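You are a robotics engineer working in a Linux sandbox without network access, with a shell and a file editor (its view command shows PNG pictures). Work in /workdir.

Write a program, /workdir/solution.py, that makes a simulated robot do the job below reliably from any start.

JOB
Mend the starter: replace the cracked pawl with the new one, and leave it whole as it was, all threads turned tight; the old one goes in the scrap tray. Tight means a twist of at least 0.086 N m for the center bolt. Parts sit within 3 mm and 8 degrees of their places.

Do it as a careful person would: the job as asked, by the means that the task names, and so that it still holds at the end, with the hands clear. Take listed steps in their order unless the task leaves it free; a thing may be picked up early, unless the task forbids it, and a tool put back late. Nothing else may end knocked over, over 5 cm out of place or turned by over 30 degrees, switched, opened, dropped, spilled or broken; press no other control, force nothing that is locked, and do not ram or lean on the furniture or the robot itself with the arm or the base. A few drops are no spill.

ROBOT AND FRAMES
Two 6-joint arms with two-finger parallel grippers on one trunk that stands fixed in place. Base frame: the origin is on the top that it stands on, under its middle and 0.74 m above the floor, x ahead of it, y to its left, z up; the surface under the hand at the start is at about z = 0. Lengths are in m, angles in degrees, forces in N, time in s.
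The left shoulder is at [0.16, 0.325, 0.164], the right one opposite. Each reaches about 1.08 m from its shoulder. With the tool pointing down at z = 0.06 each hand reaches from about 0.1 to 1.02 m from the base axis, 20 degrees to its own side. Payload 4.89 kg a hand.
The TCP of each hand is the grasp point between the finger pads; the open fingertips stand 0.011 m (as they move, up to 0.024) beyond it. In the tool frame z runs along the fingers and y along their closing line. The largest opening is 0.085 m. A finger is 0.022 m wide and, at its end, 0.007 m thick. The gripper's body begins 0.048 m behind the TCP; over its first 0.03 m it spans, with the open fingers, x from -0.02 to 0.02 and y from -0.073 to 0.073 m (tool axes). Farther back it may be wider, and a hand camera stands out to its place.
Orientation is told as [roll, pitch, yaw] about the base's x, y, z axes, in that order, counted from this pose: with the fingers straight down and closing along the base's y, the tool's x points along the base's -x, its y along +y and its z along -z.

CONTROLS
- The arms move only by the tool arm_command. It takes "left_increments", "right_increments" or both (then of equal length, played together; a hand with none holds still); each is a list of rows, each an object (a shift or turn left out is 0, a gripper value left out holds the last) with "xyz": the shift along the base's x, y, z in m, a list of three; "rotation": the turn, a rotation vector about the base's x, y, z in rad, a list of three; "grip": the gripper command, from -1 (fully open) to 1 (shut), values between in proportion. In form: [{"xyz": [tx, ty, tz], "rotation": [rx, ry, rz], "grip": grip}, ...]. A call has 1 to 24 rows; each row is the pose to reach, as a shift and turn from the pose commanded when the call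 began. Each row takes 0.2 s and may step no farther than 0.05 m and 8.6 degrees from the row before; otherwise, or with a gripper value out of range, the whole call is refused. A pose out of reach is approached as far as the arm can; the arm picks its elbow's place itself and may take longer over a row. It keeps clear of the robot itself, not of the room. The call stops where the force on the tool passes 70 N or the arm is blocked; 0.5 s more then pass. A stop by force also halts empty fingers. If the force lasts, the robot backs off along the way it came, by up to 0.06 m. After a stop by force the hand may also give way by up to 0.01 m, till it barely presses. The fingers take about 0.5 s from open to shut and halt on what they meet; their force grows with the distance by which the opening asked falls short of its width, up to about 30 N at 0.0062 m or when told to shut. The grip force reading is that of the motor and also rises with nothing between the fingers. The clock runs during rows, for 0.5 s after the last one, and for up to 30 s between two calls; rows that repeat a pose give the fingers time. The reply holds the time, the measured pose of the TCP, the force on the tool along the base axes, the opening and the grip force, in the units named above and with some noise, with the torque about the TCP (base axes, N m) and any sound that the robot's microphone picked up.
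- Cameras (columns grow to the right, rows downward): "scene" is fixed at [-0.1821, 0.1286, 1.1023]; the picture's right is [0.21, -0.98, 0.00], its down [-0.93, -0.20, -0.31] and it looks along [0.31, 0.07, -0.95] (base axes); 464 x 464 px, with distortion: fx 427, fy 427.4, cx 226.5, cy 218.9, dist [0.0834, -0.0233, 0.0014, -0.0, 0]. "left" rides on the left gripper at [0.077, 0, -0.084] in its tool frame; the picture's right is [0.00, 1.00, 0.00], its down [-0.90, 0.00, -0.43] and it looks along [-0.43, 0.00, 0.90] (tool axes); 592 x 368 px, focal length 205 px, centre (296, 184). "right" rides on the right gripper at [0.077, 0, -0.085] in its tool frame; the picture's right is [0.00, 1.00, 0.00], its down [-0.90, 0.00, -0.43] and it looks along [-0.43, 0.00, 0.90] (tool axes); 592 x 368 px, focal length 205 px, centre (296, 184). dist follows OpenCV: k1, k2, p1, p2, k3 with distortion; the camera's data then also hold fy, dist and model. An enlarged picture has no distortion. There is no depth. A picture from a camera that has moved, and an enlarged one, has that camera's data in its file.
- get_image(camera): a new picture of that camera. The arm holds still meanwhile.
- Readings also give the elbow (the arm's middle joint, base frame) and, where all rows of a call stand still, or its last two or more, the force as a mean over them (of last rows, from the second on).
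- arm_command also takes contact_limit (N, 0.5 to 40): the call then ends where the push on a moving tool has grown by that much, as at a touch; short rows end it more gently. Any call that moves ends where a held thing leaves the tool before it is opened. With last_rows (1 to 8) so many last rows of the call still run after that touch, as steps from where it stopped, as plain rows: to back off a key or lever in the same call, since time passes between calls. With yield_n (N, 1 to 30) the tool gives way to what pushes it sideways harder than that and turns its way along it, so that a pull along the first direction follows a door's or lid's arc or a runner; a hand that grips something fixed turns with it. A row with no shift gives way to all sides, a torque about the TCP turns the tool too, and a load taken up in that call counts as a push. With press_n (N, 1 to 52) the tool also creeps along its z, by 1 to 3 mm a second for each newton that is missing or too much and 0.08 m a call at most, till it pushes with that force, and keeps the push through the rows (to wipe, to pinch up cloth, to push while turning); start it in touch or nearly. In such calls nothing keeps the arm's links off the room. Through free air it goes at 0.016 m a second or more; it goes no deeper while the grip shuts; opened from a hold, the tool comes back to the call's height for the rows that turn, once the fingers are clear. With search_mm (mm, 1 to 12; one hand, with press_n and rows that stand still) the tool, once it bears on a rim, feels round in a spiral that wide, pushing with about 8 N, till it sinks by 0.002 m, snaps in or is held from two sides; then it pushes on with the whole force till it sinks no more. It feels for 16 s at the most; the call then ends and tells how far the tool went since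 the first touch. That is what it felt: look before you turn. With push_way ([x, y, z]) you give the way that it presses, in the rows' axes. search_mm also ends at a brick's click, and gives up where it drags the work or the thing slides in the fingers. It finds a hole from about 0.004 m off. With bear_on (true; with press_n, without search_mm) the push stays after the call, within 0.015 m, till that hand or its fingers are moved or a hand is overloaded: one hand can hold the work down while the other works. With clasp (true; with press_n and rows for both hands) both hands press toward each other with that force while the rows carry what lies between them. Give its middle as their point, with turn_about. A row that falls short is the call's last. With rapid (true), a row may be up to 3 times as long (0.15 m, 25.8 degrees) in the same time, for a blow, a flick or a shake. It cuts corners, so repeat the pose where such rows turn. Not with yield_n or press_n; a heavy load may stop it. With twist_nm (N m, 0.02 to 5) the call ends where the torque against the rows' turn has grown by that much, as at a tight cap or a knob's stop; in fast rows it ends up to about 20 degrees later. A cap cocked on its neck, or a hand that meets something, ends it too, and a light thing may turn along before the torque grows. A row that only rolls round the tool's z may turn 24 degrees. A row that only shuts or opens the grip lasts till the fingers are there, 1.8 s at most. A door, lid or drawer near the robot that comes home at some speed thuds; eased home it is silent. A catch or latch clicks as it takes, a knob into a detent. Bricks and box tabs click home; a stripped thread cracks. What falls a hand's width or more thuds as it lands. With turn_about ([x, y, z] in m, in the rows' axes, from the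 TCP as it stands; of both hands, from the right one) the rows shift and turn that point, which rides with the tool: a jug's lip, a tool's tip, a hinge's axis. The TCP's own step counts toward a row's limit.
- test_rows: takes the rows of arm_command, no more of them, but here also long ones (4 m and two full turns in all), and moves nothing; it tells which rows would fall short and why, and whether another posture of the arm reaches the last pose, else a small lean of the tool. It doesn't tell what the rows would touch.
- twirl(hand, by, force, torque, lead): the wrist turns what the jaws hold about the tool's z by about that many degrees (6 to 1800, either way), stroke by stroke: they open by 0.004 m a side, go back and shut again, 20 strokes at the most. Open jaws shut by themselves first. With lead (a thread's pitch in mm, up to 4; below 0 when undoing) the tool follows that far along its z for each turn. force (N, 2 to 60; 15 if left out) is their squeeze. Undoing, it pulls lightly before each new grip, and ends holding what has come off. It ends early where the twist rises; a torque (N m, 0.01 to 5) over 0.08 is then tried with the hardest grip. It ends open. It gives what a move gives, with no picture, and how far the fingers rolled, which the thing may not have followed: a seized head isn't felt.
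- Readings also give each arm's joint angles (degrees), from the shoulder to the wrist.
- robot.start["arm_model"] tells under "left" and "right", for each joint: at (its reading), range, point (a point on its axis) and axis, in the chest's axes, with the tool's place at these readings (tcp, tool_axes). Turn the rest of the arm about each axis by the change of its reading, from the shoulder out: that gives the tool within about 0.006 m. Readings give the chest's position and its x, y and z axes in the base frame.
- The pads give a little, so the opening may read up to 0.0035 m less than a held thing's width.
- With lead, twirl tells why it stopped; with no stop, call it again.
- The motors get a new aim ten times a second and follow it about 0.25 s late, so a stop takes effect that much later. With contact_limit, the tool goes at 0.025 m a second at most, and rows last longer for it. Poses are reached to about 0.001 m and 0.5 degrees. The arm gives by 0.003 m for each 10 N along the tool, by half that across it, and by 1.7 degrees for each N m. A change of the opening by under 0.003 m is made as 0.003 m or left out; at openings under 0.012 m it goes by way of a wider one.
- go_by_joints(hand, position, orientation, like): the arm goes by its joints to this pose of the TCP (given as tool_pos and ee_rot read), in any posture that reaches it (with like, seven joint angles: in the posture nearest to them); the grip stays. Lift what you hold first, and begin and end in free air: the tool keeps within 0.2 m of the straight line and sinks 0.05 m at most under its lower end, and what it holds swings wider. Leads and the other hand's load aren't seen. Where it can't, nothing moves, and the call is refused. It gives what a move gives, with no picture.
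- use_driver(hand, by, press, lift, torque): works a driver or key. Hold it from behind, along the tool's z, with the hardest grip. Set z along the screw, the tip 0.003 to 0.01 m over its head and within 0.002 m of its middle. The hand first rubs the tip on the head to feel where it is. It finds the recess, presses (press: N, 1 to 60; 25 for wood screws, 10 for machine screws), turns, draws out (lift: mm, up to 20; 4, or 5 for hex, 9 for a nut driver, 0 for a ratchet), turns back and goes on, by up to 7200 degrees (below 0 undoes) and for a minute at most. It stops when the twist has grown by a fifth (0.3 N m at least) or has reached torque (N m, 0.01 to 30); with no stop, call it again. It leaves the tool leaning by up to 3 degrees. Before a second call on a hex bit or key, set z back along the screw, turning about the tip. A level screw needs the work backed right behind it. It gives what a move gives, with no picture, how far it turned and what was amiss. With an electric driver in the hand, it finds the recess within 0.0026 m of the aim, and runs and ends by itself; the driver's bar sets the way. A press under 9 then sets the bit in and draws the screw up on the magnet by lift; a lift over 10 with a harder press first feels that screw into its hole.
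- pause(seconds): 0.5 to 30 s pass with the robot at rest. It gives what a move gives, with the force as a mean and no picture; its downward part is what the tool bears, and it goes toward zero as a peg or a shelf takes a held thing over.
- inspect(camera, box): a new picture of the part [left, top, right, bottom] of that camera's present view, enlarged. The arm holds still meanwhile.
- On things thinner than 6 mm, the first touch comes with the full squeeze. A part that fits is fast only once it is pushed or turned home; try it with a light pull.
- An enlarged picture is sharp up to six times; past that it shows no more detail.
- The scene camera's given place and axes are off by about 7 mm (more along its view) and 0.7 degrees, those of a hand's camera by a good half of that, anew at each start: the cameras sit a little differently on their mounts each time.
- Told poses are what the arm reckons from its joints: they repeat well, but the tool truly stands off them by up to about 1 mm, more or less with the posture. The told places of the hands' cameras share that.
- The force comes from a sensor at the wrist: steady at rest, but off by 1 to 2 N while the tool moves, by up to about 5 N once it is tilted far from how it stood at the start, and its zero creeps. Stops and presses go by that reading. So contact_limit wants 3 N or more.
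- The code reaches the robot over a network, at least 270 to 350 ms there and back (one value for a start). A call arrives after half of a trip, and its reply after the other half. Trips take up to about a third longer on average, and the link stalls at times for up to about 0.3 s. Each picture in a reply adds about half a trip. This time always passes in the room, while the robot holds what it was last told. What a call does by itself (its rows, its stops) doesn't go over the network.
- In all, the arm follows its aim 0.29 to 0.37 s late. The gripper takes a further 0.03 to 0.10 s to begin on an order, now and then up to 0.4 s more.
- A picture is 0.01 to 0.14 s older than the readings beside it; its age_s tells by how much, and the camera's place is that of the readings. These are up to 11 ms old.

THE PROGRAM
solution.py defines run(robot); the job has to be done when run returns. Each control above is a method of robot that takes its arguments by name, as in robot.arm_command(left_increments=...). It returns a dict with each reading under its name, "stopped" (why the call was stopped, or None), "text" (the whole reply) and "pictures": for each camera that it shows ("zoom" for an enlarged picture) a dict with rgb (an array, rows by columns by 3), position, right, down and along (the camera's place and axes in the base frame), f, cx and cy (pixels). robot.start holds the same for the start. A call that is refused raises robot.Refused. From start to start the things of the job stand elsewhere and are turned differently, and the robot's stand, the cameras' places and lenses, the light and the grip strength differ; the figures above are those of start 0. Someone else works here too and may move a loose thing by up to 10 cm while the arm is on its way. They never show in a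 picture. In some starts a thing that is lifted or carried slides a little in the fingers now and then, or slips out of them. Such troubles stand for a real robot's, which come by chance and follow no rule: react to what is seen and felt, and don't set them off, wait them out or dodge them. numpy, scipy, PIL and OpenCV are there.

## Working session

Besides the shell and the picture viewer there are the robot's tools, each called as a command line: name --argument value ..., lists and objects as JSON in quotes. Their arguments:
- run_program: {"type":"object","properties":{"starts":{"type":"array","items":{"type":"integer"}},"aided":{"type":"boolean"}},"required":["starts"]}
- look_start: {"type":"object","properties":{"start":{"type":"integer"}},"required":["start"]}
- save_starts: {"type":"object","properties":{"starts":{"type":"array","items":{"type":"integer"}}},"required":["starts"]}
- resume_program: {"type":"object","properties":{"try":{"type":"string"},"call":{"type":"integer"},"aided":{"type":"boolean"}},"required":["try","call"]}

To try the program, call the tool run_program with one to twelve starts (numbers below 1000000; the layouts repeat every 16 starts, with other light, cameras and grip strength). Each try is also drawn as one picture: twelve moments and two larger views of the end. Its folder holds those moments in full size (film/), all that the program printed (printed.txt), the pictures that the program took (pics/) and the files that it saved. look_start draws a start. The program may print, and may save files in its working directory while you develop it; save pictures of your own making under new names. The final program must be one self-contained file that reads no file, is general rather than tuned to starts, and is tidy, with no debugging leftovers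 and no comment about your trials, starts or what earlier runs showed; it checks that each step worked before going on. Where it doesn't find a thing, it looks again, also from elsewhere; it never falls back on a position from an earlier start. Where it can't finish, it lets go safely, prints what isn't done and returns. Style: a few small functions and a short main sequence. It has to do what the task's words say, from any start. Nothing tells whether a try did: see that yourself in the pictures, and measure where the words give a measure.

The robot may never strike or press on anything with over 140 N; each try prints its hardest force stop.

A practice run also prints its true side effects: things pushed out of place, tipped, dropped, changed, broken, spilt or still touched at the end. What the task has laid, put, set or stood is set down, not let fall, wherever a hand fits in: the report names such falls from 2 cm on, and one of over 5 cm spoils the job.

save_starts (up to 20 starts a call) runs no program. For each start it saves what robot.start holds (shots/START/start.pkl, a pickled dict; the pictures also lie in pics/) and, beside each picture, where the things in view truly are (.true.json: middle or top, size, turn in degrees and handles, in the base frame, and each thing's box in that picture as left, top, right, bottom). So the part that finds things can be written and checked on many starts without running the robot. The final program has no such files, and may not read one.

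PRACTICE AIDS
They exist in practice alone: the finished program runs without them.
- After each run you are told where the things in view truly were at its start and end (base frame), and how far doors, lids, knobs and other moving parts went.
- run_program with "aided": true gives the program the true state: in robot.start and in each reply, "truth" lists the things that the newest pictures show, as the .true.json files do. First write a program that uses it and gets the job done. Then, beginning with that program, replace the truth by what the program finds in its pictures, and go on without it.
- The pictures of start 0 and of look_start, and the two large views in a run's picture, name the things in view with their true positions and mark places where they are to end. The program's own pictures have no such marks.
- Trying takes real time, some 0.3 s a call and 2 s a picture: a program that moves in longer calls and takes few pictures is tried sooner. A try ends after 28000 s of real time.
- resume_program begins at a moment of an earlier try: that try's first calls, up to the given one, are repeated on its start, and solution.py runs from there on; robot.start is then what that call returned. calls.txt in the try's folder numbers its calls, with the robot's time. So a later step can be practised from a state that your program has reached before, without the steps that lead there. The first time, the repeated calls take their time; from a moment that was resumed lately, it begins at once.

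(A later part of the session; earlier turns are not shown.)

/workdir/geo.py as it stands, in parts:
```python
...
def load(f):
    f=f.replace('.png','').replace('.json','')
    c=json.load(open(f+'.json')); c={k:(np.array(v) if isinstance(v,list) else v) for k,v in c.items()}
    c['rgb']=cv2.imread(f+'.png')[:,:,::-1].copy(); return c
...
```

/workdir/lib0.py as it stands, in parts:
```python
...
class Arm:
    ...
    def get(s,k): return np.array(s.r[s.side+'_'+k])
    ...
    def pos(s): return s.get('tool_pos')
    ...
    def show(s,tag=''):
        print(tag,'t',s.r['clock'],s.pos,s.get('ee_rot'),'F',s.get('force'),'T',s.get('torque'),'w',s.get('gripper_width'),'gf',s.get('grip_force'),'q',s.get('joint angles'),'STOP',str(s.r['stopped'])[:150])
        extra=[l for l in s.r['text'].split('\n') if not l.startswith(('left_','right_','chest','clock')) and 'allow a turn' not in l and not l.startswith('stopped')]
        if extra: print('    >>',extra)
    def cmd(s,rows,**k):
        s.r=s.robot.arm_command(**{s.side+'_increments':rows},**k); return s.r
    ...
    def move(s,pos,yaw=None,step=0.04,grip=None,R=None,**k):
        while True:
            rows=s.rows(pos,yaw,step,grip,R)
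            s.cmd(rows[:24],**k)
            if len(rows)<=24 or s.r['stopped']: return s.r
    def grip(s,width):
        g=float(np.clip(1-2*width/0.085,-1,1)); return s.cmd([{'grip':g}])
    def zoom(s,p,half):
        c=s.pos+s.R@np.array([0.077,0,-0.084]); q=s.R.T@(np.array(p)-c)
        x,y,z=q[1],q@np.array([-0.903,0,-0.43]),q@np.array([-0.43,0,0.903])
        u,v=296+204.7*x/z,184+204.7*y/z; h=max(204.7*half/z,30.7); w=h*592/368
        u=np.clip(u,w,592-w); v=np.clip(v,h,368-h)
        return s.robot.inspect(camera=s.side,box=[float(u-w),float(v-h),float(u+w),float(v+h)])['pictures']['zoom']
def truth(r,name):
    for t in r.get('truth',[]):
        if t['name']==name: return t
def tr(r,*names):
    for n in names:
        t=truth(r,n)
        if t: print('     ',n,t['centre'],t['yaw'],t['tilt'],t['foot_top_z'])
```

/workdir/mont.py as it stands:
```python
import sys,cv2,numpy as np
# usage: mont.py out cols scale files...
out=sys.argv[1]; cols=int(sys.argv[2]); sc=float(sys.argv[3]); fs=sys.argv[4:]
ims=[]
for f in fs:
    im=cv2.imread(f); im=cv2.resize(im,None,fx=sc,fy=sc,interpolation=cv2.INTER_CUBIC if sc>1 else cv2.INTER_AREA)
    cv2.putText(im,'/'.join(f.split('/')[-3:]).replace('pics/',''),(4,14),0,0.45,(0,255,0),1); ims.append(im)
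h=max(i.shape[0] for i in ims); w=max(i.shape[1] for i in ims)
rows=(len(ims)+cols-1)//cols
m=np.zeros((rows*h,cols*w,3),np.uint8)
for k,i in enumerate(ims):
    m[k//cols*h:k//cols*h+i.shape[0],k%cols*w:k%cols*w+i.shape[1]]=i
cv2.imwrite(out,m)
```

```bash
cd /workdir; d=$(ls -d runs/* | tail -1); echo $d; cat $d/printed.txt; ls $d
```

```text
runs/007_start8
 t 7.4 [0.1499 0.9002 0.3601] [-0.2  0.  90. ] F [ 0.  -0.5  0.3] T [0.09 0.02 0.02] w 0.0852 gf 0.1 q [-95.4  -3.    0.   90.9  87.9  89.8  -5.4] STOP None
 t 11.9 [0.2199 0.0007 0.1797] [ 0.1  0.5 60.1] F [0.5 0.2 0.9] T [ 0.    0.05 -0.02] w 0.0852 gf 0.0 q [ 51.9  -3.2   0.  118.2 114.5  90.   -8.2] STOP None
blk0    .......................
blk1    .........pp####........
blk2    .....ppp..p######ppp...
blk3    .......................
blk4    ...#....p#######....p#.
blk5    ..p#....pp######....pp.
blk10   p.ppppppppppppppppppp..
blk15   .......................
blk8    .######################
st1     #######################
st2     p######################
st10    p######################
st11    p######################
st13    .######################
cp10    p######################
nst1    ########...##########p.
nst2    #####################pp
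nst10   ##########...########..
nst11   #####################pp
nst13   .......................
tr0     ######################p
tr1     .....................p.
tr2     .......................
tr3     #####################pp
tr8     .......................
np1     ...p#.....#######.....p
fnp1    .......................
np15    ...........####........
fnp15   .......................
np6     ..###..###....########.
fnp6    #....###..###....######
np9     #######################
np10    pppppppppp#######pppppp
fnp10   .......................
np12    p#####################p
fnp12   .............pp.p......
684.3082799911499
calls.txt
film
film.png
log.json
pics
printed.txt
solution.py
```

```bash
cd /workdir; python3 - <<'E'
import json,re,collections
l=json.load(open('runs/007_start8/log.json'))
for k in ['blk0 90','blk3 90','blk15 90','blk10 90','blk10 -105','np15 -30','np15 150','np15 45','np1 -60','np10 0','tr1 90','nst13 0','fnp12 90','np6 0']: print(k,'|',l[k])
E
cat > e1.py <<'E'
def run(robot):
    b=np.array(truth(robot.start,'recoil starter')['centre'])
    t=truth(robot.start,'new pawl')
    side='left' if t['centre'][1]<-0.1 or (abs(t['centre'][1])<=0.1 and b[1]<0) else 'right'
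    s=1 if side=='left' else -1
    o=Arm(robot,'right' if s>0 else 'left'); a=Arm(robot,side)
    o.move([0.3,o.pos[1],0.36],0); o.move([0.3,-s*0.62,0.36],-s*30)
    a.move([0.3,a.pos[1],0.36],0); a.move([0.22,0.05*s,0.3],-s*60); a.move([0.22,0.05*s,0.15],-s*60)
    last={}
    def watch(tag):
        for u in a.r['truth']:
            if 'centre' not in u: continue
            n=u['name']; v=np.array(u['centre']+[u['yaw'],u['tilt']])
            if n=='new pawl' and held: v[:3]-=a.pos; v[3]=(v[3]-a.yaw+180)%360-180; n='held'
            if n in last and (np.abs(v-last[n])[:3].max()>0.0015 or np.abs(v-last[n])[3:].max()>2): print(tag,a.r['clock'],n,last[n].round(4),'->',v.round(4),a.get('gripper_width'),a.r['stopped'])
            last[n]=v
    held=False
    a.r=robot.start; watch('start'); a.r=robot.pause(seconds=0.5)
    for k in range(4):
        held=False; last.pop('held',None); last.pop('new pawl',None) if k else None
        for z in (0.12,0.06,0.0255):
            robot.get_image(camera=side) if z==0.06 and k==0 else None
            t=truth(a.r,'new pawl') or t; p=t['centre']; yaw=(t['yaw']+s*60+90)%180-90-s*60
            a.move([p[0],p[1],z],yaw,grip=0); watch('appr')
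        a.cmd([{'grip':1}]); held=True; watch('grip'); print('grip',k,a.r['clock'],a.get('gripper_width'),a.get('grip_force'))
        for z in (0.03,0.04,0.07): a.move([p[0],p[1],z],step=0.01); watch('lift%g'%z)
        a.r=robot.pause(seconds=20); watch('pause')
        for i,(x,y) in enumerate([(0.19,0),(0.19,0.06),(0.19,-0.06),(0.19,0.06),(0.19,-0.06),(0.19,0)]):
            a.move([x,y,0.07],step=0.02); watch('carry%d'%i)
        a.move([0.19,0,0.026],step=0.01); watch('down')
        a.cmd([{'grip':0}]); a.move([0.19,0,0.08])
E
cat lib0.py e1.py > solution.py
```

```text
blk0 90 | right hand would fall short: row 2, 3, 4 (row 2: the arm would meet the other arm; short by 0.008 m and 0.0 degrees; no clear posture reaches the last pose from here)
blk3 90 | right hand would fall short: row 2, 3, 4 (row 2: the arm would meet the other arm; short by 0.024 m and 0.0 degrees; no clear posture reaches the last pose from here)
blk15 90 | right hand would fall short: row 2, 3, 4 (row 2: the arm would meet the other arm; short by 0.04 m and 0.0 degrees; no clear posture reaches the last pose from here)
blk10 90 | right hand would fall short: row 2, 3, 4 (row 2: the arm would meet the other arm; short by 0.02 m and 0.0 degrees; another posture of the arm reaches the last pose)
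blk10 -105 | right hand would fall short: row 2, 3, 4 (row 2: the arm would meet the other arm; short by 0.048 m and 0.0 degrees; another posture of the arm reaches the last pose)
np15 -30 | right hand would fall short: row 4 (row 4: the arm would meet the robot's body; short by 0.077 m and 0.0 degrees; no clear posture reaches the last pose from here)
np15 150 | right hand would fall short: row 4 (row 4: the arm would meet the robot's body; short by 0.077 m and 0.0 degrees; no clear posture reaches the last pose from here)
np15 45 | right hand would fall short: row 3, 4 (row 3: the arm would meet the robot's body; short by 0.031 m and 0.0 degrees; no clear posture reaches the last pose from here)
np1 -60 | right hand would fall short: row 3, 4 (row 3: the arm would meet the robot's body; short by 0.018 m and 0.0 degrees; another posture of the arm reaches the last pose)
np10 0 | right hand would fall short: row 3, 4 (row 3: the arm would meet the robot's body; short by 0.118 m and 0.0 degrees; another posture of the arm reaches the last pose)
tr1 90 | right hand would fall short: row 4 (row 4: the arm would meet the robot's body; short by 0.027 m and 0.0 degrees; no clear posture reaches the last pose from here; it does with the tool turned by [0.0, -15.0, 0.0] degrees about the base axes)
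nst13 0 | right hand would fall short: row 4 (row 4: the arm would meet the robot's body; short by 0.099 m and 0.0 degrees; no clear posture reaches the last pose from here; it does with the tool turned by [-15.0, 0.0, 0.0] degrees about the base axes)
fnp12 90 | right hand would fall short: row 4 (row 4: the arm would meet the robot's body; short by 0.153 m and 0.0 degrees; another posture of the arm reaches the last pose)
np6 0 | every row is in reach
```

run_program --starts '[2,3,7,9,11,13,14,18,19,23,25,27]' --aided true

```text
start 2: the program ran to its end; ended at 203 s after 75 calls; force stops 0; side effects: none; picture: runs/008_start2/film.png
truly, at the start (base frame, m): recoil starter middle [0.036, -0.176, 0.027], turned 99.0 degrees; new pawl middle [0.134, 0.11, 0.006], turned -21.0 degrees; starter pawl middle [0.028, -0.183, 0.032], turned -81.0 degrees; friction plate middle [0.052, -0.173, 0.044], turned 99.0 degrees; spacer washer middle [0.052, -0.173, 0.054], turned 99.0 degrees; center bolt middle [0.052, -0.173, 0.053], turned 99.0 degrees; cracked pawl middle [0.077, -0.164, 0.032], turned 99.0 degrees; scrap top [0.015, 0.22, 0.004], turned 90.0 degrees
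truly, at the end (base frame, m): recoil starter middle [0.036, -0.176, 0.027], turned 99.0 degrees; new pawl middle [0.19, -0.001, 0.006], turned -9.0 degrees; cracked pawl middle [0.077, -0.164, 0.032], turned 99.0 degrees; scrap top [0.015, 0.22, 0.004], turned 90.0 degrees; scrap tray middle [0.015, 0.22, 0.015], turned 90.0 degrees
grip 0 22.6 0.0131 38.8
grip 1 70.5 0.0131 38.8
grip 2 117.0 0.0131 38.5
grip 3 162.8 0.0131 39.1

start 3: the program ran to its end; ended at 196 s after 75 calls; force stops 0; side effects: none; picture: runs/008_start3/film.png
truly, at the start (base frame, m): recoil starter middle [0.058, -0.179, 0.027], turned 91.0 degrees; new pawl middle [0.116, -0.036, 0.006], turned 61.0 degrees; starter pawl middle [0.049, -0.185, 0.032], turned -89.0 degrees; friction plate middle [0.074, -0.179, 0.044], turned 91.0 degrees; spacer washer middle [0.074, -0.179, 0.054], turned 91.0 degrees; center bolt middle [0.074, -0.179, 0.053], turned 91.0 degrees; cracked pawl middle [0.1, -0.173, 0.032], turned 91.0 degrees; scrap top [0.015, 0.17, 0.004], turned 90.0 degrees
truly, at the end (base frame, m): recoil starter middle [0.058, -0.179, 0.027], turned 91.0 degrees; new pawl middle [0.19, -0.001, 0.006], turned 73.0 degrees; starter pawl middle [0.049, -0.185, 0.032], turned -89.0 degrees; friction plate middle [0.074, -0.179, 0.044], turned 91.0 degrees; spacer washer middle [0.074, -0.179, 0.054], turned 91.0 degrees; center bolt middle [0.074, -0.179, 0.053], turned 91.0 degrees; cracked pawl middle [0.1, -0.173, 0.032], turned 91.0 degrees; scrap top [0.015, 0.17, 0.004], turned 90.0 degrees; scrap tray middle [0.015, 0.17, 0.015], turned 90.0 degrees; recoil starter leaflet middle [-0.18, -0.23, 0.133], turned 88.0 degrees
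grip 0 17.5 0.0133 25.4
grip 1 63.4 0.0133 25.8
grip 2 109.4 0.0133 25.6
grip 3 155.2 0.0133 26.0

start 7: the program ran to its end; ended at 203 s after 75 calls; force stops 0; side effects: none; picture: runs/008_start7/film.png
truly, at the start (base frame, m): recoil starter middle [0.043, -0.195, 0.027], turned 137.0 degrees; new pawl middle [0.242, -0.12, 0.006], turned -92.0 degrees; friction plate middle [0.054, -0.183, 0.044], turned 137.0 degrees; spacer washer middle [0.054, -0.183, 0.054], turned 137.0 degrees; center bolt middle [0.054, -0.183, 0.053], turned 137.0 degrees; cracked pawl middle [0.068, -0.16, 0.032], turned 137.0 degrees
truly, at the end (base frame, m): recoil starter middle [0.043, -0.195, 0.027], turned 137.0 degrees; new pawl middle [0.179, 0.014, 0.007], turned -62.0 degrees; starter pawl middle [0.041, -0.206, 0.032], turned -43.0 degrees; friction plate middle [0.054, -0.183, 0.044], turned 137.0 degrees; spacer washer middle [0.054, -0.183, 0.054], turned 137.0 degrees; center bolt middle [0.054, -0.183, 0.053], turned 137.0 degrees; cracked pawl middle [0.068, -0.16, 0.032], turned 137.0 degrees; scrap tray middle [0.015, 0.17, 0.015], turned 90.0 degrees
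grip 0 17.6 0.0131 36.3
grip 1 66.1 0.0131 36.1
carry4 101.6 held [-4.00e-04 -1.00e-03 -1.96e-02  3.30e+00  0.00e+00] -> [ 2.00e-04  7.00e-04 -1.87e-02  3.30e+00  0.00e+00] 0.0131 None
grip 2 113.6 0.0131 36.0
grip 3 160.7 0.0131 35.1
lift0.07 164.8 held [ 7.00e-04 -2.00e-04 -1.93e-02  2.40e+00  0.00e+00] -> [-5.70e-03  1.48e-02 -6.25e-02  1.94e+01  9.00e+01] 0.0 stopped in row 3 (left hand): the held thing left the tool; the commanded pose is now the measured one
carry1 188.5 held [-5.80e-03  1.49e-02 -6.29e-02  1.94e+01  9.00e+01] -> [-6.00e-03 -4.50e-02 -6.24e-02  1.94e+01  9.00e+01] 0.0 None
carry2 190.9 held [-6.00e-03 -4.50e-02 -6.24e-02  1.94e+01  9.00e+01] -> [-5.80e-03  7.49e-02 -6.30e-02  1.94e+01  9.00e+01] 0.0 None
carry3 193.1 held [-5.80e-03  7.49e-02 -6.30e-02  1.94e+01  9.00e+01] -> [-6.00e-03 -4.49e-02 -6.32e-02  1.94e+01  9.00e+01] 0.0 None
carry4 195.4 held [-6.00e-03 -4.49e-02 -6.32e-02  1.94e+01  9.00e+01] -> [-6.00e-03  7.50e-02 -6.31e-02  1.94e+01  9.00e+01] 0.0 None
carry5 197.2 held [-6.00e-03  7.50e-02 -6.31e-02  1.94e+01  9.00e+01] -> [-6.00e-03  1.54e-02 -6.32e-02  1.94e+01  9.00e+01] 0.0 None
down 199.2 held [-6.00e-03  1.54e-02 -6.32e-02  1.94e+01  9.00e+01] -> [-5.10e-03  1.48e-02 -2.94e-02  1.94e+01  9.00e+01] 0.0 None

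start 9: the program ran to its end; ended at 201 s after 75 calls; force stops 0; side effects: none; picture: runs/008_start9/film.png
truly, at the start (base frame, m): recoil starter middle [0.044, -0.17, 0.027], turned 109.0 degrees; new pawl middle [0.111, -0.017, 0.006], turned 89.0 degrees; starter pawl middle [0.037, -0.179, 0.032], turned -71.0 degrees; friction plate middle [0.059, -0.165, 0.044], turned 109.0 degrees; spacer washer middle [0.059, -0.165, 0.054], turned 109.0 degrees; center bolt middle [0.059, -0.165, 0.053], turned 109.0 degrees; cracked pawl middle [0.082, -0.151, 0.032], turned 109.0 degrees; scrap top [0.015, 0.17, 0.004], turned 90.0 degrees
truly, at the end (base frame, m): recoil starter middle [0.044, -0.17, 0.027], turned 109.0 degrees; new pawl middle [0.19, 0.0, 0.006], turned 101.0 degrees; starter pawl middle [0.037, -0.179, 0.032], turned -71.0 degrees; friction plate middle [0.059, -0.165, 0.044], turned 109.0 degrees; spacer washer middle [0.059, -0.165, 0.054], turned 109.0 degrees; center bolt middle [0.059, -0.165, 0.053], turned 109.0 degrees; cracked pawl middle [0.082, -0.151, 0.032], turned 109.0 degrees; scrap tray middle [0.015, 0.17, 0.015], turned 90.0 degrees; recoil starter leaflet middle [-0.224, -0.043, 0.133], turned 87.0 degrees
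grip 0 18.5 0.0133 32.5
grip 1 66.3 0.0133 33.2
grip 2 112.6 0.0133 32.4
grip 3 159.9 0.0133 32.9

start 11: the program ran to its end; ended at 203 s after 75 calls; force stops 0; side effects: none; picture: runs/008_start11/film.png
truly, at the start (base frame, m): recoil starter middle [0.011, -0.174, 0.027], turned 95.0 degrees; new pawl middle [0.204, 0.099, 0.006], turned -71.0 degrees; starter pawl middle [0.002, -0.18, 0.032], turned -85.0 degrees; friction plate middle [0.027, -0.172, 0.044], turned 95.0 degrees; spacer washer middle [0.027, -0.172, 0.054], turned 95.0 degrees; center bolt middle [0.027, -0.172, 0.053], turned 95.0 degrees; cracked pawl middle [0.052, -0.164, 0.032], turned 95.0 degrees; scrap top [0.015, 0.17, 0.004], turned 90.0 degrees
truly, at the end (base frame, m): recoil starter middle [0.011, -0.174, 0.027], turned 95.0 degrees; new pawl middle [0.19, -0.001, 0.006], turned -59.0 degrees; starter pawl middle [0.002, -0.18, 0.032], turned -85.0 degrees; friction plate middle [0.027, -0.172, 0.044], turned 95.0 degrees; spacer washer middle [0.027, -0.172, 0.054], turned 95.0 degrees; center bolt middle [0.027, -0.172, 0.053], turned 95.0 degrees; cracked pawl middle [0.052, -0.164, 0.032], turned 95.0 degrees; scrap top [0.015, 0.17, 0.004], turned 90.0 degrees; scrap tray middle [0.015, 0.17, 0.015], turned 90.0 degrees
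grip 0 17.1 0.0132 39.5
grip 1 65.3 0.0132 40.0
grip 2 112.7 0.0132 40.1
grip 3 160.8 0.0132 40.2

start 13: the program ran to its end; ended at 204 s after 75 calls; force stops 0; side effects: none; picture: runs/008_start13/film.png
truly, at the start (base frame, m): recoil starter middle [0.053, -0.239, 0.027], turned 97.0 degrees; new pawl middle [0.209, 0.03, 0.006], turned 175.0 degrees; starter pawl middle [0.044, -0.246, 0.032], turned -83.0 degrees; friction plate middle [0.069, -0.237, 0.044], turned 97.0 degrees; spacer washer middle [0.069, -0.237, 0.054], turned 97.0 degrees; center bolt middle [0.069, -0.237, 0.053], turned 97.0 degrees; cracked pawl middle [0.094, -0.228, 0.032], turned 97.0 degrees; scrap top [0.015, 0.17, 0.004], turned 90.0 degrees
truly, at the end (base frame, m): recoil starter middle [0.053, -0.239, 0.027], turned 97.0 degrees; new pawl middle [0.19, 0.0, 0.007], turned 177.0 degrees; starter pawl middle [0.044, -0.246, 0.032], turned -83.0 degrees; friction plate middle [0.069, -0.237, 0.044], turned 97.0 degrees; spacer washer middle [0.069, -0.237, 0.054], turned 97.0 degrees; center bolt middle [0.069, -0.237, 0.053], turned 97.0 degrees; cracked pawl middle [0.094, -0.228, 0.032], turned 97.0 degrees; scrap top [0.015, 0.17, 0.004], turned 90.0 degrees; scrap tray middle [0.015, 0.17, 0.015], turned 90.0 degrees; recoil starter leaflet middle [-0.212, -0.055, 0.133], turned 86.0 degrees
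grip 0 18.5 0.0133 33.1
grip 1 66.5 0.0133 34.1
grip 2 113.6 0.0133 33.4
carry4 148.4 held [ 4.000e-04  5.000e-04 -1.920e-02 -1.773e+02  0.000e+00] -> [ 1.630e-02  5.600e-03 -6.260e-02  1.707e+02  9.000e+01] 0.0 stopped in row 7 (left hand): the held thing left the tool; the commanded pose is now the measured one
carry5 150.1 held [ 1.630e-02  5.600e-03 -6.260e-02  1.707e+02  9.000e+01] -> [ 1.610e-02 -3.970e-02 -6.270e-02  1.707e+02  9.000e+01] 0.0 None
down 152.1 held [ 1.610e-02 -3.970e-02 -6.270e-02  1.707e+02  9.000e+01] -> [ 1.630e-02 -4.040e-02 -1.940e-02  1.707e+02  9.000e+01] 0.0 None
grip 3 160.6 0.0119 34.3

start 14: the program ran to its end; ended at 201 s after 75 calls; force stops 0; side effects: none; picture: runs/008_start14/film.png
truly, at the start (base frame, m): recoil starter middle [0.022, -0.203, 0.027], turned 89.0 degrees; new pawl middle [0.156, 0.02, 0.006], turned 67.0 degrees; starter pawl middle [0.012, -0.209, 0.032], turned -91.0 degrees; friction plate middle [0.038, -0.204, 0.044], turned 89.0 degrees; spacer washer middle [0.038, -0.204, 0.054], turned 89.0 degrees; center bolt middle [0.038, -0.204, 0.053], turned 89.0 degrees; cracked pawl middle [0.064, -0.198, 0.032], turned 89.0 degrees; scrap top [0.015, 0.17, 0.004], turned 90.0 degrees
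truly, at the end (base frame, m): recoil starter middle [0.022, -0.203, 0.027], turned 89.0 degrees; new pawl middle [0.189, 0.0, 0.006], turned 79.0 degrees; friction plate middle [0.038, -0.204, 0.044], turned 89.0 degrees; cracked pawl middle [0.064, -0.198, 0.032], turned 89.0 degrees; scrap top [0.015, 0.17, 0.004], turned 90.0 degrees; scrap tray middle [0.015, 0.17, 0.015], turned 90.0 degrees
grip 0 18.1 0.0132 35.8
grip 1 65.5 0.0132 35.9
grip 2 112.5 0.0132 35.6
grip 3 159.8 0.0132 36.1

start 18: the program ran to its end; ended at 207 s after 75 calls; force stops 0; side effects: none; picture: runs/008_start18/film.png
truly, at the start (base frame, m): recoil starter middle [0.036, -0.176, 0.027], turned 99.0 degrees; new pawl middle [0.134, 0.11, 0.006], turned -21.0 degrees; starter pawl middle [0.028, -0.183, 0.032], turned -81.0 degrees; friction plate middle [0.052, -0.173, 0.044], turned 99.0 degrees; spacer washer middle [0.052, -0.173, 0.054], turned 99.0 degrees; center bolt middle [0.052, -0.173, 0.053], turned 99.0 degrees; cracked pawl middle [0.077, -0.164, 0.032], turned 99.0 degrees; scrap top [0.015, 0.22, 0.004], turned 90.0 degrees
truly, at the end (base frame, m): recoil starter middle [0.036, -0.176, 0.027], turned 99.0 degrees; new pawl middle [0.19, 0.0, 0.006], turned -9.0 degrees; friction plate middle [0.052, -0.173, 0.044], turned 99.0 degrees; cracked pawl middle [0.077, -0.164, 0.032], turned 99.0 degrees; scrap tray middle [0.015, 0.22, 0.015], turned 90.0 degrees
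grip 0 23.3 0.0133 22.2
grip 1 71.5 0.0133 21.8
grip 2 117.7 0.0133 21.4
grip 3 164.9 0.0133 22.0

start 19: the program ran to its end; ended at 208 s after 75 calls; force stops 0; side effects: none; picture: runs/008_start19/film.png
truly, at the start (base frame, m): recoil starter middle [0.058, -0.179, 0.027], turned 91.0 degrees; new pawl middle [0.116, -0.036, 0.006], turned 61.0 degrees; starter pawl middle [0.049, -0.185, 0.032], turned -89.0 degrees; friction plate middle [0.074, -0.179, 0.044], turned 91.0 degrees; spacer washer middle [0.074, -0.179, 0.054], turned 91.0 degrees; center bolt middle [0.074, -0.179, 0.053], turned 91.0 degrees; cracked pawl middle [0.1, -0.173, 0.032], turned 91.0 degrees; scrap top [0.015, 0.17, 0.004], turned 90.0 degrees
truly, at the end (base frame, m): recoil starter middle [0.058, -0.179, 0.027], turned 91.0 degrees; new pawl middle [0.19, 0.001, 0.007], turned 26.0 degrees; starter pawl middle [0.049, -0.185, 0.032], turned -89.0 degrees; friction plate middle [0.074, -0.179, 0.044], turned 91.0 degrees; spacer washer middle [0.074, -0.179, 0.054], turned 91.0 degrees; center bolt middle [0.074, -0.179, 0.053], turned 91.0 degrees; cracked pawl middle [0.1, -0.173, 0.032], turned 91.0 degrees; scrap top [0.015, 0.17, 0.004], turned 90.0 degrees; scrap tray middle [0.015, 0.17, 0.015], turned 90.0 degrees; recoil starter leaflet middle [-0.18, -0.23, 0.133], turned 88.0 degrees
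grip 0 19.1 0.0133 19.7
grip 1 67.3 0.0133 19.6
carry1 95.3 held [ 2.000e-04 -9.000e-04 -2.010e-02 -1.773e+02  0.000e+00] -> [-1.520e-02 -4.010e-02 -6.300e-02 -1.672e+02  9.000e+01] 0.0 stopped in row 4 (left hand): the held thing left the tool; the commanded pose is now the measured one
carry2 97.5 held [-1.520e-02 -4.010e-02 -6.300e-02 -1.672e+02  9.000e+01] -> [-1.440e-02  7.070e-02 -6.290e-02 -1.673e+02  9.000e+01] 0.0 None
carry3 99.7 held [-1.440e-02  7.070e-02 -6.290e-02 -1.673e+02  9.000e+01] -> [-1.550e-02 -4.840e-02 -6.350e-02 -1.673e+02  9.000e+01] 0.0 None
carry4 101.9 held [-1.550e-02 -4.840e-02 -6.350e-02 -1.673e+02  9.000e+01] -> [-1.470e-02  7.020e-02 -6.240e-02 -1.673e+02  9.000e+01] 0.0 None
carry5 103.5 held [-1.470e-02  7.020e-02 -6.240e-02 -1.673e+02  9.000e+01] -> [-1.500e-02  1.150e-02 -6.310e-02 -1.673e+02  9.000e+01] 0.0 None
down 105.5 held [-1.500e-02  1.150e-02 -6.310e-02 -1.673e+02  9.000e+01] -> [-1.600e-02  1.150e-02 -2.390e-02 -1.672e+02  8.700e+01] 0.0 None
grip 2 118.0 0.012 19.4
grip 3 166.3 0.012 19.6

start 23: the program ran to its end; ended at 206 s after 75 calls; force stops 0; side effects: none; picture: runs/008_start23/film.png
truly, at the start (base frame, m): recoil starter middle [0.043, -0.195, 0.027], turned 137.0 degrees; new pawl middle [0.242, -0.12, 0.006], turned -92.0 degrees; friction plate middle [0.054, -0.183, 0.044], turned 137.0 degrees; spacer washer middle [0.054, -0.183, 0.054], turned 137.0 degrees; center bolt middle [0.054, -0.183, 0.053], turned 137.0 degrees; cracked pawl middle [0.068, -0.16, 0.032], turned 137.0 degrees; scrap top [0.015, 0.17, 0.004], turned 90.0 degrees
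truly, at the end (base frame, m): recoil starter middle [0.043, -0.195, 0.027], turned 137.0 degrees; new pawl middle [0.19, -0.001, 0.006], turned -35.0 degrees; starter pawl middle [0.041, -0.206, 0.032], turned -43.0 degrees; friction plate middle [0.054, -0.183, 0.044], turned 137.0 degrees; spacer washer middle [0.054, -0.183, 0.054], turned 137.0 degrees; center bolt middle [0.054, -0.183, 0.053], turned 137.0 degrees; cracked pawl middle [0.068, -0.16, 0.032], turned 137.0 degrees; scrap top [0.015, 0.17, 0.004], turned 90.0 degrees; scrap tray middle [0.015, 0.17, 0.015], turned 90.0 degrees
grip 0 18.8 0.0132 25.5
carry3 52.3 held [-2.00e-04 -1.00e-03 -1.89e-02  3.20e+00  1.00e+00] -> [ 1.11e-02  9.80e-03 -6.43e-02  2.12e+01  0.00e+00] 0.0 stopped in row 4 (left hand): the held thing left the tool; the commanded pose is now the measured one
carry4 54.1 held [ 1.11e-02  9.80e-03 -6.43e-02  2.12e+01  0.00e+00] -> [ 1.09e-02  7.26e-02 -6.37e-02  2.12e+01  0.00e+00] 0.0 None
carry5 55.8 held [ 1.09e-02  7.26e-02 -6.37e-02  2.12e+01  0.00e+00] -> [ 1.11e-02  1.35e-02 -6.39e-02  2.11e+01  0.00e+00] 0.0 None
down 57.8 held [ 1.11e-02  1.35e-02 -6.39e-02  2.11e+01  0.00e+00] -> [ 2.00e-02  1.57e-02 -2.02e-02  2.11e+01  0.00e+00] 0.0 None
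grip 1 67.5 0.0132 25.9
grip 2 115.8 0.0132 26.3
grip 3 163.9 0.0132 26.2

start 25: the program ran to its end; ended at 203 s after 75 calls; force stops 0; side effects: none; picture: runs/008_start25/film.png
truly, at the start (base frame, m): recoil starter middle [0.044, -0.17, 0.027], turned 109.0 degrees; new pawl middle [0.111, -0.017, 0.006], turned 89.0 degrees; starter pawl middle [0.037, -0.179, 0.032], turned -71.0 degrees; friction plate middle [0.059, -0.165, 0.044], turned 109.0 degrees; spacer washer middle [0.059, -0.165, 0.054], turned 109.0 degrees; center bolt middle [0.059, -0.165, 0.053], turned 109.0 degrees; cracked pawl middle [0.082, -0.151, 0.032], turned 109.0 degrees; scrap top [0.015, 0.17, 0.004], turned 90.0 degrees
truly, at the end (base frame, m): recoil starter middle [0.044, -0.17, 0.027], turned 109.0 degrees; new pawl middle [0.191, 0.0, 0.006], turned 100.0 degrees; starter pawl middle [0.037, -0.179, 0.032], turned -71.0 degrees; friction plate middle [0.059, -0.165, 0.044], turned 109.0 degrees; spacer washer middle [0.059, -0.165, 0.054], turned 109.0 degrees; center bolt middle [0.059, -0.165, 0.053], turned 109.0 degrees; cracked pawl middle [0.082, -0.151, 0.032], turned 109.0 degrees; scrap tray middle [0.015, 0.17, 0.015], turned 90.0 degrees; recoil starter leaflet middle [-0.224, -0.043, 0.133], turned 87.0 degrees
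grip 0 17.5 0.0133 25.0
grip 1 65.9 0.0133 24.9
grip 2 113.2 0.0133 25.1
grip 3 160.6 0.0133 24.8

start 27: the program ran to its end; ended at 192 s after 75 calls; force stops 0; side effects: none; picture: runs/008_start27/film.png
truly, at the start (base frame, m): recoil starter middle [0.011, -0.174, 0.027], turned 95.0 degrees; new pawl middle [0.204, 0.099, 0.006], turned -71.0 degrees; starter pawl middle [0.002, -0.18, 0.032], turned -85.0 degrees; friction plate middle [0.027, -0.172, 0.044], turned 95.0 degrees; spacer washer middle [0.027, -0.172, 0.054], turned 95.0 degrees; center bolt middle [0.027, -0.172, 0.053], turned 95.0 degrees; cracked pawl middle [0.052, -0.164, 0.032], turned 95.0 degrees; scrap top [0.015, 0.17, 0.004], turned 90.0 degrees
truly, at the end (base frame, m): recoil starter middle [0.011, -0.174, 0.027], turned 95.0 degrees; new pawl middle [0.189, 0.0, 0.006], turned -59.0 degrees; starter pawl middle [0.002, -0.18, 0.032], turned -85.0 degrees; friction plate middle [0.027, -0.172, 0.044], turned 95.0 degrees; spacer washer middle [0.027, -0.172, 0.054], turned 95.0 degrees; center bolt middle [0.027, -0.172, 0.053], turned 95.0 degrees; cracked pawl middle [0.052, -0.164, 0.032], turned 95.0 degrees; scrap top [0.015, 0.17, 0.004], turned 90.0 degrees; scrap tray middle [0.015, 0.17, 0.015], turned 90.0 degrees
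grip 0 16.1 0.0132 23.1
grip 1 62.2 0.0132 22.9
grip 2 107.4 0.0132 22.7
grip 3 152.2 0.0132 22.6
```

```bash
cd /workdir; cat > e1.py <<'E'
N=('center bolt','spacer washer','friction plate','recoil starter')
def run(robot):
    a=Arm(robot,'left')
    a.move(a.pos+[0,0,-0.008],step=0.002,contact_limit=4); a.show('down'); tr(a.r,N[0])
    a.grip(0.045); tr(a.r,N[0])
    c=np.array([0.1563,0.0212,0])
    a.move(c+[0,0,0.095],-83); a.zoom(c+[0,0,0.06],0.03); tr(a.r,N[0])
    a.move(c+[0,0,0.0665],-83,step=0.01,contact_limit=5); a.show('at hub')
    a.cmd([{'grip':1}]); a.show('grip'); tr(a.r,*N)
    a.zoom(c+[0,0,0.055],0.03)
    a.move(c+[0,0,0.075],step=0.002); a.show('lift');tr(a.r,*N)
    a.move(c+[0,0,0.092],step=0.003); a.show('lift');tr(a.r,*N)
    a.zoom(c+[0,0,0.075],0.035)
    a.move([0.2,0.16,0.092],step=0.015); tr(a.r,*N)
    a.move([0.2,0.16,0.035],step=0.01)
    a.move([0.2,0.16,0.025],step=0.002,contact_limit=4);a.show('set'); tr(a.r,*N)
    a.grip(0.045)
    a.move([0.2,0.16,0.07],step=0.01); tr(a.r,*N)
    a.zoom([0.2,0.16,0.01],0.035)
    a.move([0.2,0.16,0.11],grip=-1)
    for yaw,z,off in [(-83,0.11,0.02),(-173,0.11,0.02),(-128,0.08,0),(-38,0.08,0),(7,0.11,0.02),(52,0.08,0.0),(97,0.11,0.07)]:
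        a.move(c+[0,0,z]+off*np.array([np.cos(np.radians(yaw)),np.sin(np.radians(yaw)),0]),yaw)
        a.zoom(c+[0,0,0.035],0.036)
E
cat lib0.py e1.py > solution.py
```

```text
(no output)
```

resume_program --try "runs/004_start8" --call 37 --aided true

```text
start 8: the program ran to its end; ended at 295 s after 31 calls; force stops 0; side effects: none; picture: runs/009_start8/film.png
truly, at the start (base frame, m): recoil starter middle [0.173, 0.022, 0.027], turned -84.0 degrees; new pawl middle [0.136, -0.173, 0.006], turned -123.0 degrees; starter pawl middle [0.182, 0.029, 0.032], turned 96.0 degrees; friction plate middle [0.157, 0.021, 0.044], turned -84.0 degrees; spacer washer middle [0.157, 0.021, 0.054], turned -84.0 degrees; center bolt middle [0.157, 0.021, 0.053], turned -84.0 degrees; cracked pawl middle [0.132, 0.013, 0.032], turned -84.0 degrees; scrap top [0.009, -0.192, 0.004], turned -89.0 degrees; recoil starter leaflet middle [0.432, 0.106, 0.133], turned -88.0 degrees
truly, at the end (base frame, m): recoil starter middle [0.173, 0.023, 0.027], turned -83.0 degrees; new pawl middle [0.136, -0.173, 0.006], turned -123.0 degrees; starter pawl middle [0.181, 0.03, 0.032], turned 97.0 degrees; friction plate middle [0.2, 0.16, 0.006], turned -83.0 degrees; spacer washer middle [0.2, 0.16, 0.015], turned -83.0 degrees; center bolt middle [0.2, 0.16, 0.015], turned 95.0 degrees; cracked pawl middle [0.131, 0.013, 0.032], turned -83.0 degrees; scrap top [0.009, -0.192, 0.004], turned -89.0 degrees; recoil starter leaflet middle [0.432, 0.106, 0.133], turned -88.0 degrees; scrap tray middle [0.009, -0.192, 0.015], turned -89.0 degrees
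]
at hub t 254.6 [0.1567 0.0212 0.0666] [ -0.2   0.  -83.2] F [0.2 0.3 0.7] T [-0.06  0.01  0.03] w 0.0449 gf 0.1 q [ 57.2   1.8   0.  133.8 135.5  89.8 -26. ] STOP None
grip t 255.9 [0.1567 0.0213 0.0667] [ -0.2   0.  -83.2] F [-0.3  0.2  0.8] T [ 0.   -0.01  0.02] w 0.0299 gf 42.8 q [ 57.2   1.8   0.  133.8 135.4  89.8 -26. ] STOP None
      center bolt [0.157, 0.021, 0.059] 95.0 0 [0.045, 0.073]
      spacer washer [0.157, 0.021, 0.054] -83.0 0 [0.05, 0.057]
      friction plate [0.156, 0.021, 0.044] -83.0 0 [0.038, 0.05]
      recoil starter [0.173, 0.023, 0.027] -83.0 0 [0.0, 0.054]
lift t 258.5 [0.1565 0.0215 0.075 ] [ -0.2   0.1 -83.2] F [-0.7  0.3 -1.7] T [-0.02 -0.05  0.  ] w 0.0299 gf 43.3 q [ 57.2   0.7   0.  133.2 133.7  89.8 -26. ] STOP None
      center bolt [0.156, 0.022, 0.062] 95.0 0 [0.048, 0.076]
      spacer washer [0.156, 0.021, 0.062] -83.0 0 [0.058, 0.066]
      friction plate [0.156, 0.021, 0.053] -83.0 0 [0.047, 0.058]
      recoil starter [0.172, 0.024, 0.027] -83.0 0 [0.0, 0.054]
lift t 260.7 [0.1555 0.0209 0.0919] [ -0.2   0.  -83.2] F [ 0.  -0.2 -1.7] T [0.04 0.02 0.  ] w 0.0299 gf 43.1 q [ 57.4  -1.3   0.  131.9 130.4  89.8 -25.8] STOP None
      center bolt [0.155, 0.021, 0.079] 95.0 0 [0.065, 0.093]
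      spacer washer [0.155, 0.021, 0.079] -83.0 0 [0.075, 0.083]
      friction plate [0.155, 0.021, 0.069] -83.0 0 [0.064, 0.075]
      recoil starter [0.173, 0.023, 0.027] -83.0 0 [0.0, 0.054]
      center bolt [0.2, 0.16, 0.079] 95.0 0 [0.065, 0.093]
      spacer washer [0.2, 0.16, 0.079] -83.0 0 [0.075, 0.083]
      friction plate [0.2, 0.16, 0.07] -83.0 0 [0.064, 0.075]
      recoil starter [0.173, 0.023, 0.027] -83.0 0 [0.0, 0.054]
set t 268.4 [0.2001 0.1602 0.0282] [ -0.2   0.  -83.2] F [ 0.5 -0.1  0.3] T [-0.02  0.    0.02] w 0.0299 gf 43.1 q [ 34.6 -10.    0.  152.7 142.6  89.9 -48.6] STOP stopped in row 6 (left hand): the force on the tool changed by as much as was asked; the commanded pose now lies on the row's line, as far along as th
      center bolt [0.2, 0.16, 0.015] 95.0 0 [0.001, 0.029]
      spacer washer [0.2, 0.16, 0.015] -83.0 0 [0.012, 0.019]
      friction plate [0.2, 0.16, 0.006] -83.0 0 [0.0, 0.012]
      recoil starter [0.173, 0.023, 0.027] -83.0 0 [0.0, 0.054]
      center bolt [0.2, 0.16, 0.015] 95.0 0 [0.001, 0.029]
      spacer washer [0.2, 0.16, 0.015] -83.0 0 [0.012, 0.019]
      friction plate [0.2, 0.16, 0.006] -83.0 0 [0.0, 0.012]
      recoil starter [0.173, 0.023, 0.027] -83.0 0 [0.0, 0.054]
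```

```bash
cd /workdir; d=$(ls -d runs/* | tail -1); echo $d; head -c 2600 $d/printed.txt;  python3 mont.py m.png 3 1.0 $(ls $d/pics/*.png | tail -n 11)
```

```text
runs/009_start8
down t 245.1 [0.1565 0.0215 0.0922] [ 0.2  0.6 94.9] F [-0.3 -0.2  0.5] T [ 0.02 -0.05  0.01] w 0.0128 gf 43.1 q [ 57.   -1.7   0.  132.3 131.   89.5 151.9] STOP stopped in row 5 (left hand): the force on the tool changed by as much as was asked; the commanded pose now lies on the row's line, as far along as th
      center bolt [0.157, 0.021, 0.059] 95.0 0 [0.045, 0.073]
      center bolt [0.157, 0.021, 0.059] 95.0 0 [0.045, 0.073]
      center bolt [0.157, 0.021, 0.059] 95.0 0 [0.045, 0.073]
at hub t 254.6 [0.1567 0.0212 0.0666] [ -0.2   0.  -83.2] F [0.2 0.3 0.7] T [-0.06  0.01  0.03] w 0.0449 gf 0.1 q [ 57.2   1.8   0.  133.8 135.5  89.8 -26. ] STOP None
grip t 255.9 [0.1567 0.0213 0.0667] [ -0.2   0.  -83.2] F [-0.3  0.2  0.8] T [ 0.   -0.01  0.02] w 0.0299 gf 42.8 q [ 57.2   1.8   0.  133.8 135.4  89.8 -26. ] STOP None
      center bolt [0.157, 0.021, 0.059] 95.0 0 [0.045, 0.073]
      spacer washer [0.157, 0.021, 0.054] -83.0 0 [0.05, 0.057]
      friction plate [0.156, 0.021, 0.044] -83.0 0 [0.038, 0.05]
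      recoil starter [0.173, 0.023, 0.027] -83.0 0 [0.0, 0.054]
lift t 258.5 [0.1565 0.0215 0.075 ] [ -0.2   0.1 -83.2] F [-0.7  0.3 -1.7] T [-0.02 -0.05  0.  ] w 0.0299 gf 43.3 q [ 57.2   0.7   0.  133.2 133.7  89.8 -26. ] STOP None
      center bolt [0.156, 0.022, 0.062] 95.0 0 [0.048, 0.076]
      spacer washer [0.156, 0.021, 0.062] -83.0 0 [0.058, 0.066]
      friction plate [0.156, 0.021, 0.053] -83.0 0 [0.047, 0.058]
      recoil starter [0.172, 0.024, 0.027] -83.0 0 [0.0, 0.054]
lift t 260.7 [0.1555 0.0209 0.0919] [ -0.2   0.  -83.2] F [ 0.  -0.2 -1.7] T [0.04 0.02 0.  ] w 0.0299 gf 43.1 q [ 57.4  -1.3   0.  131.9 130.4  89.8 -25.8] STOP None
      center bolt [0.155, 0.021, 0.079] 95.0 0 [0.065, 0.093]
      spacer washer [0.155, 0.021, 0.079] -83.0 0 [0.075, 0.083]
      friction plate [0.155, 0.021, 0.069] -83.0 0 [0.064, 0.075]
      recoil starter [0.173, 0.023, 0.027] -83.0 0 [0.0, 0.054]
      center bolt [0.2, 0.16, 0.079] 95.0 0 [0.065, 0.093]
      spacer washer [0.2, 0.16, 0.079] -83.0 0 [0.075, 0.083]
      friction plate [0.2, 0.16, 0.07] -83.0 0 [0.064, 0.075]
      recoil starter [0.173, 0.023, 0.027] -83.0 0 [0.0, 0.054]
set t 268.4 [0.2001 0.1602 0.0282] [ -0.2   0.  -83.2] F [ 0.5 -0.1  0.3] T [-0.02  0.    0.02] w 0.0299 gf 43.1 q [ 34.6 -10.    0.  152.7 142.6  89.9 -48.6] STOP stopped in row 6 (left hand): the force on the tool changed by as much as was asked; the commanded pose now lies on the row's line, as far along as th
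      center bolt [0.2, 0.16, 0.015] 95.0 0 [0.001, 0.029]
      spacer washer [0.2, 0.16, 0.01
```

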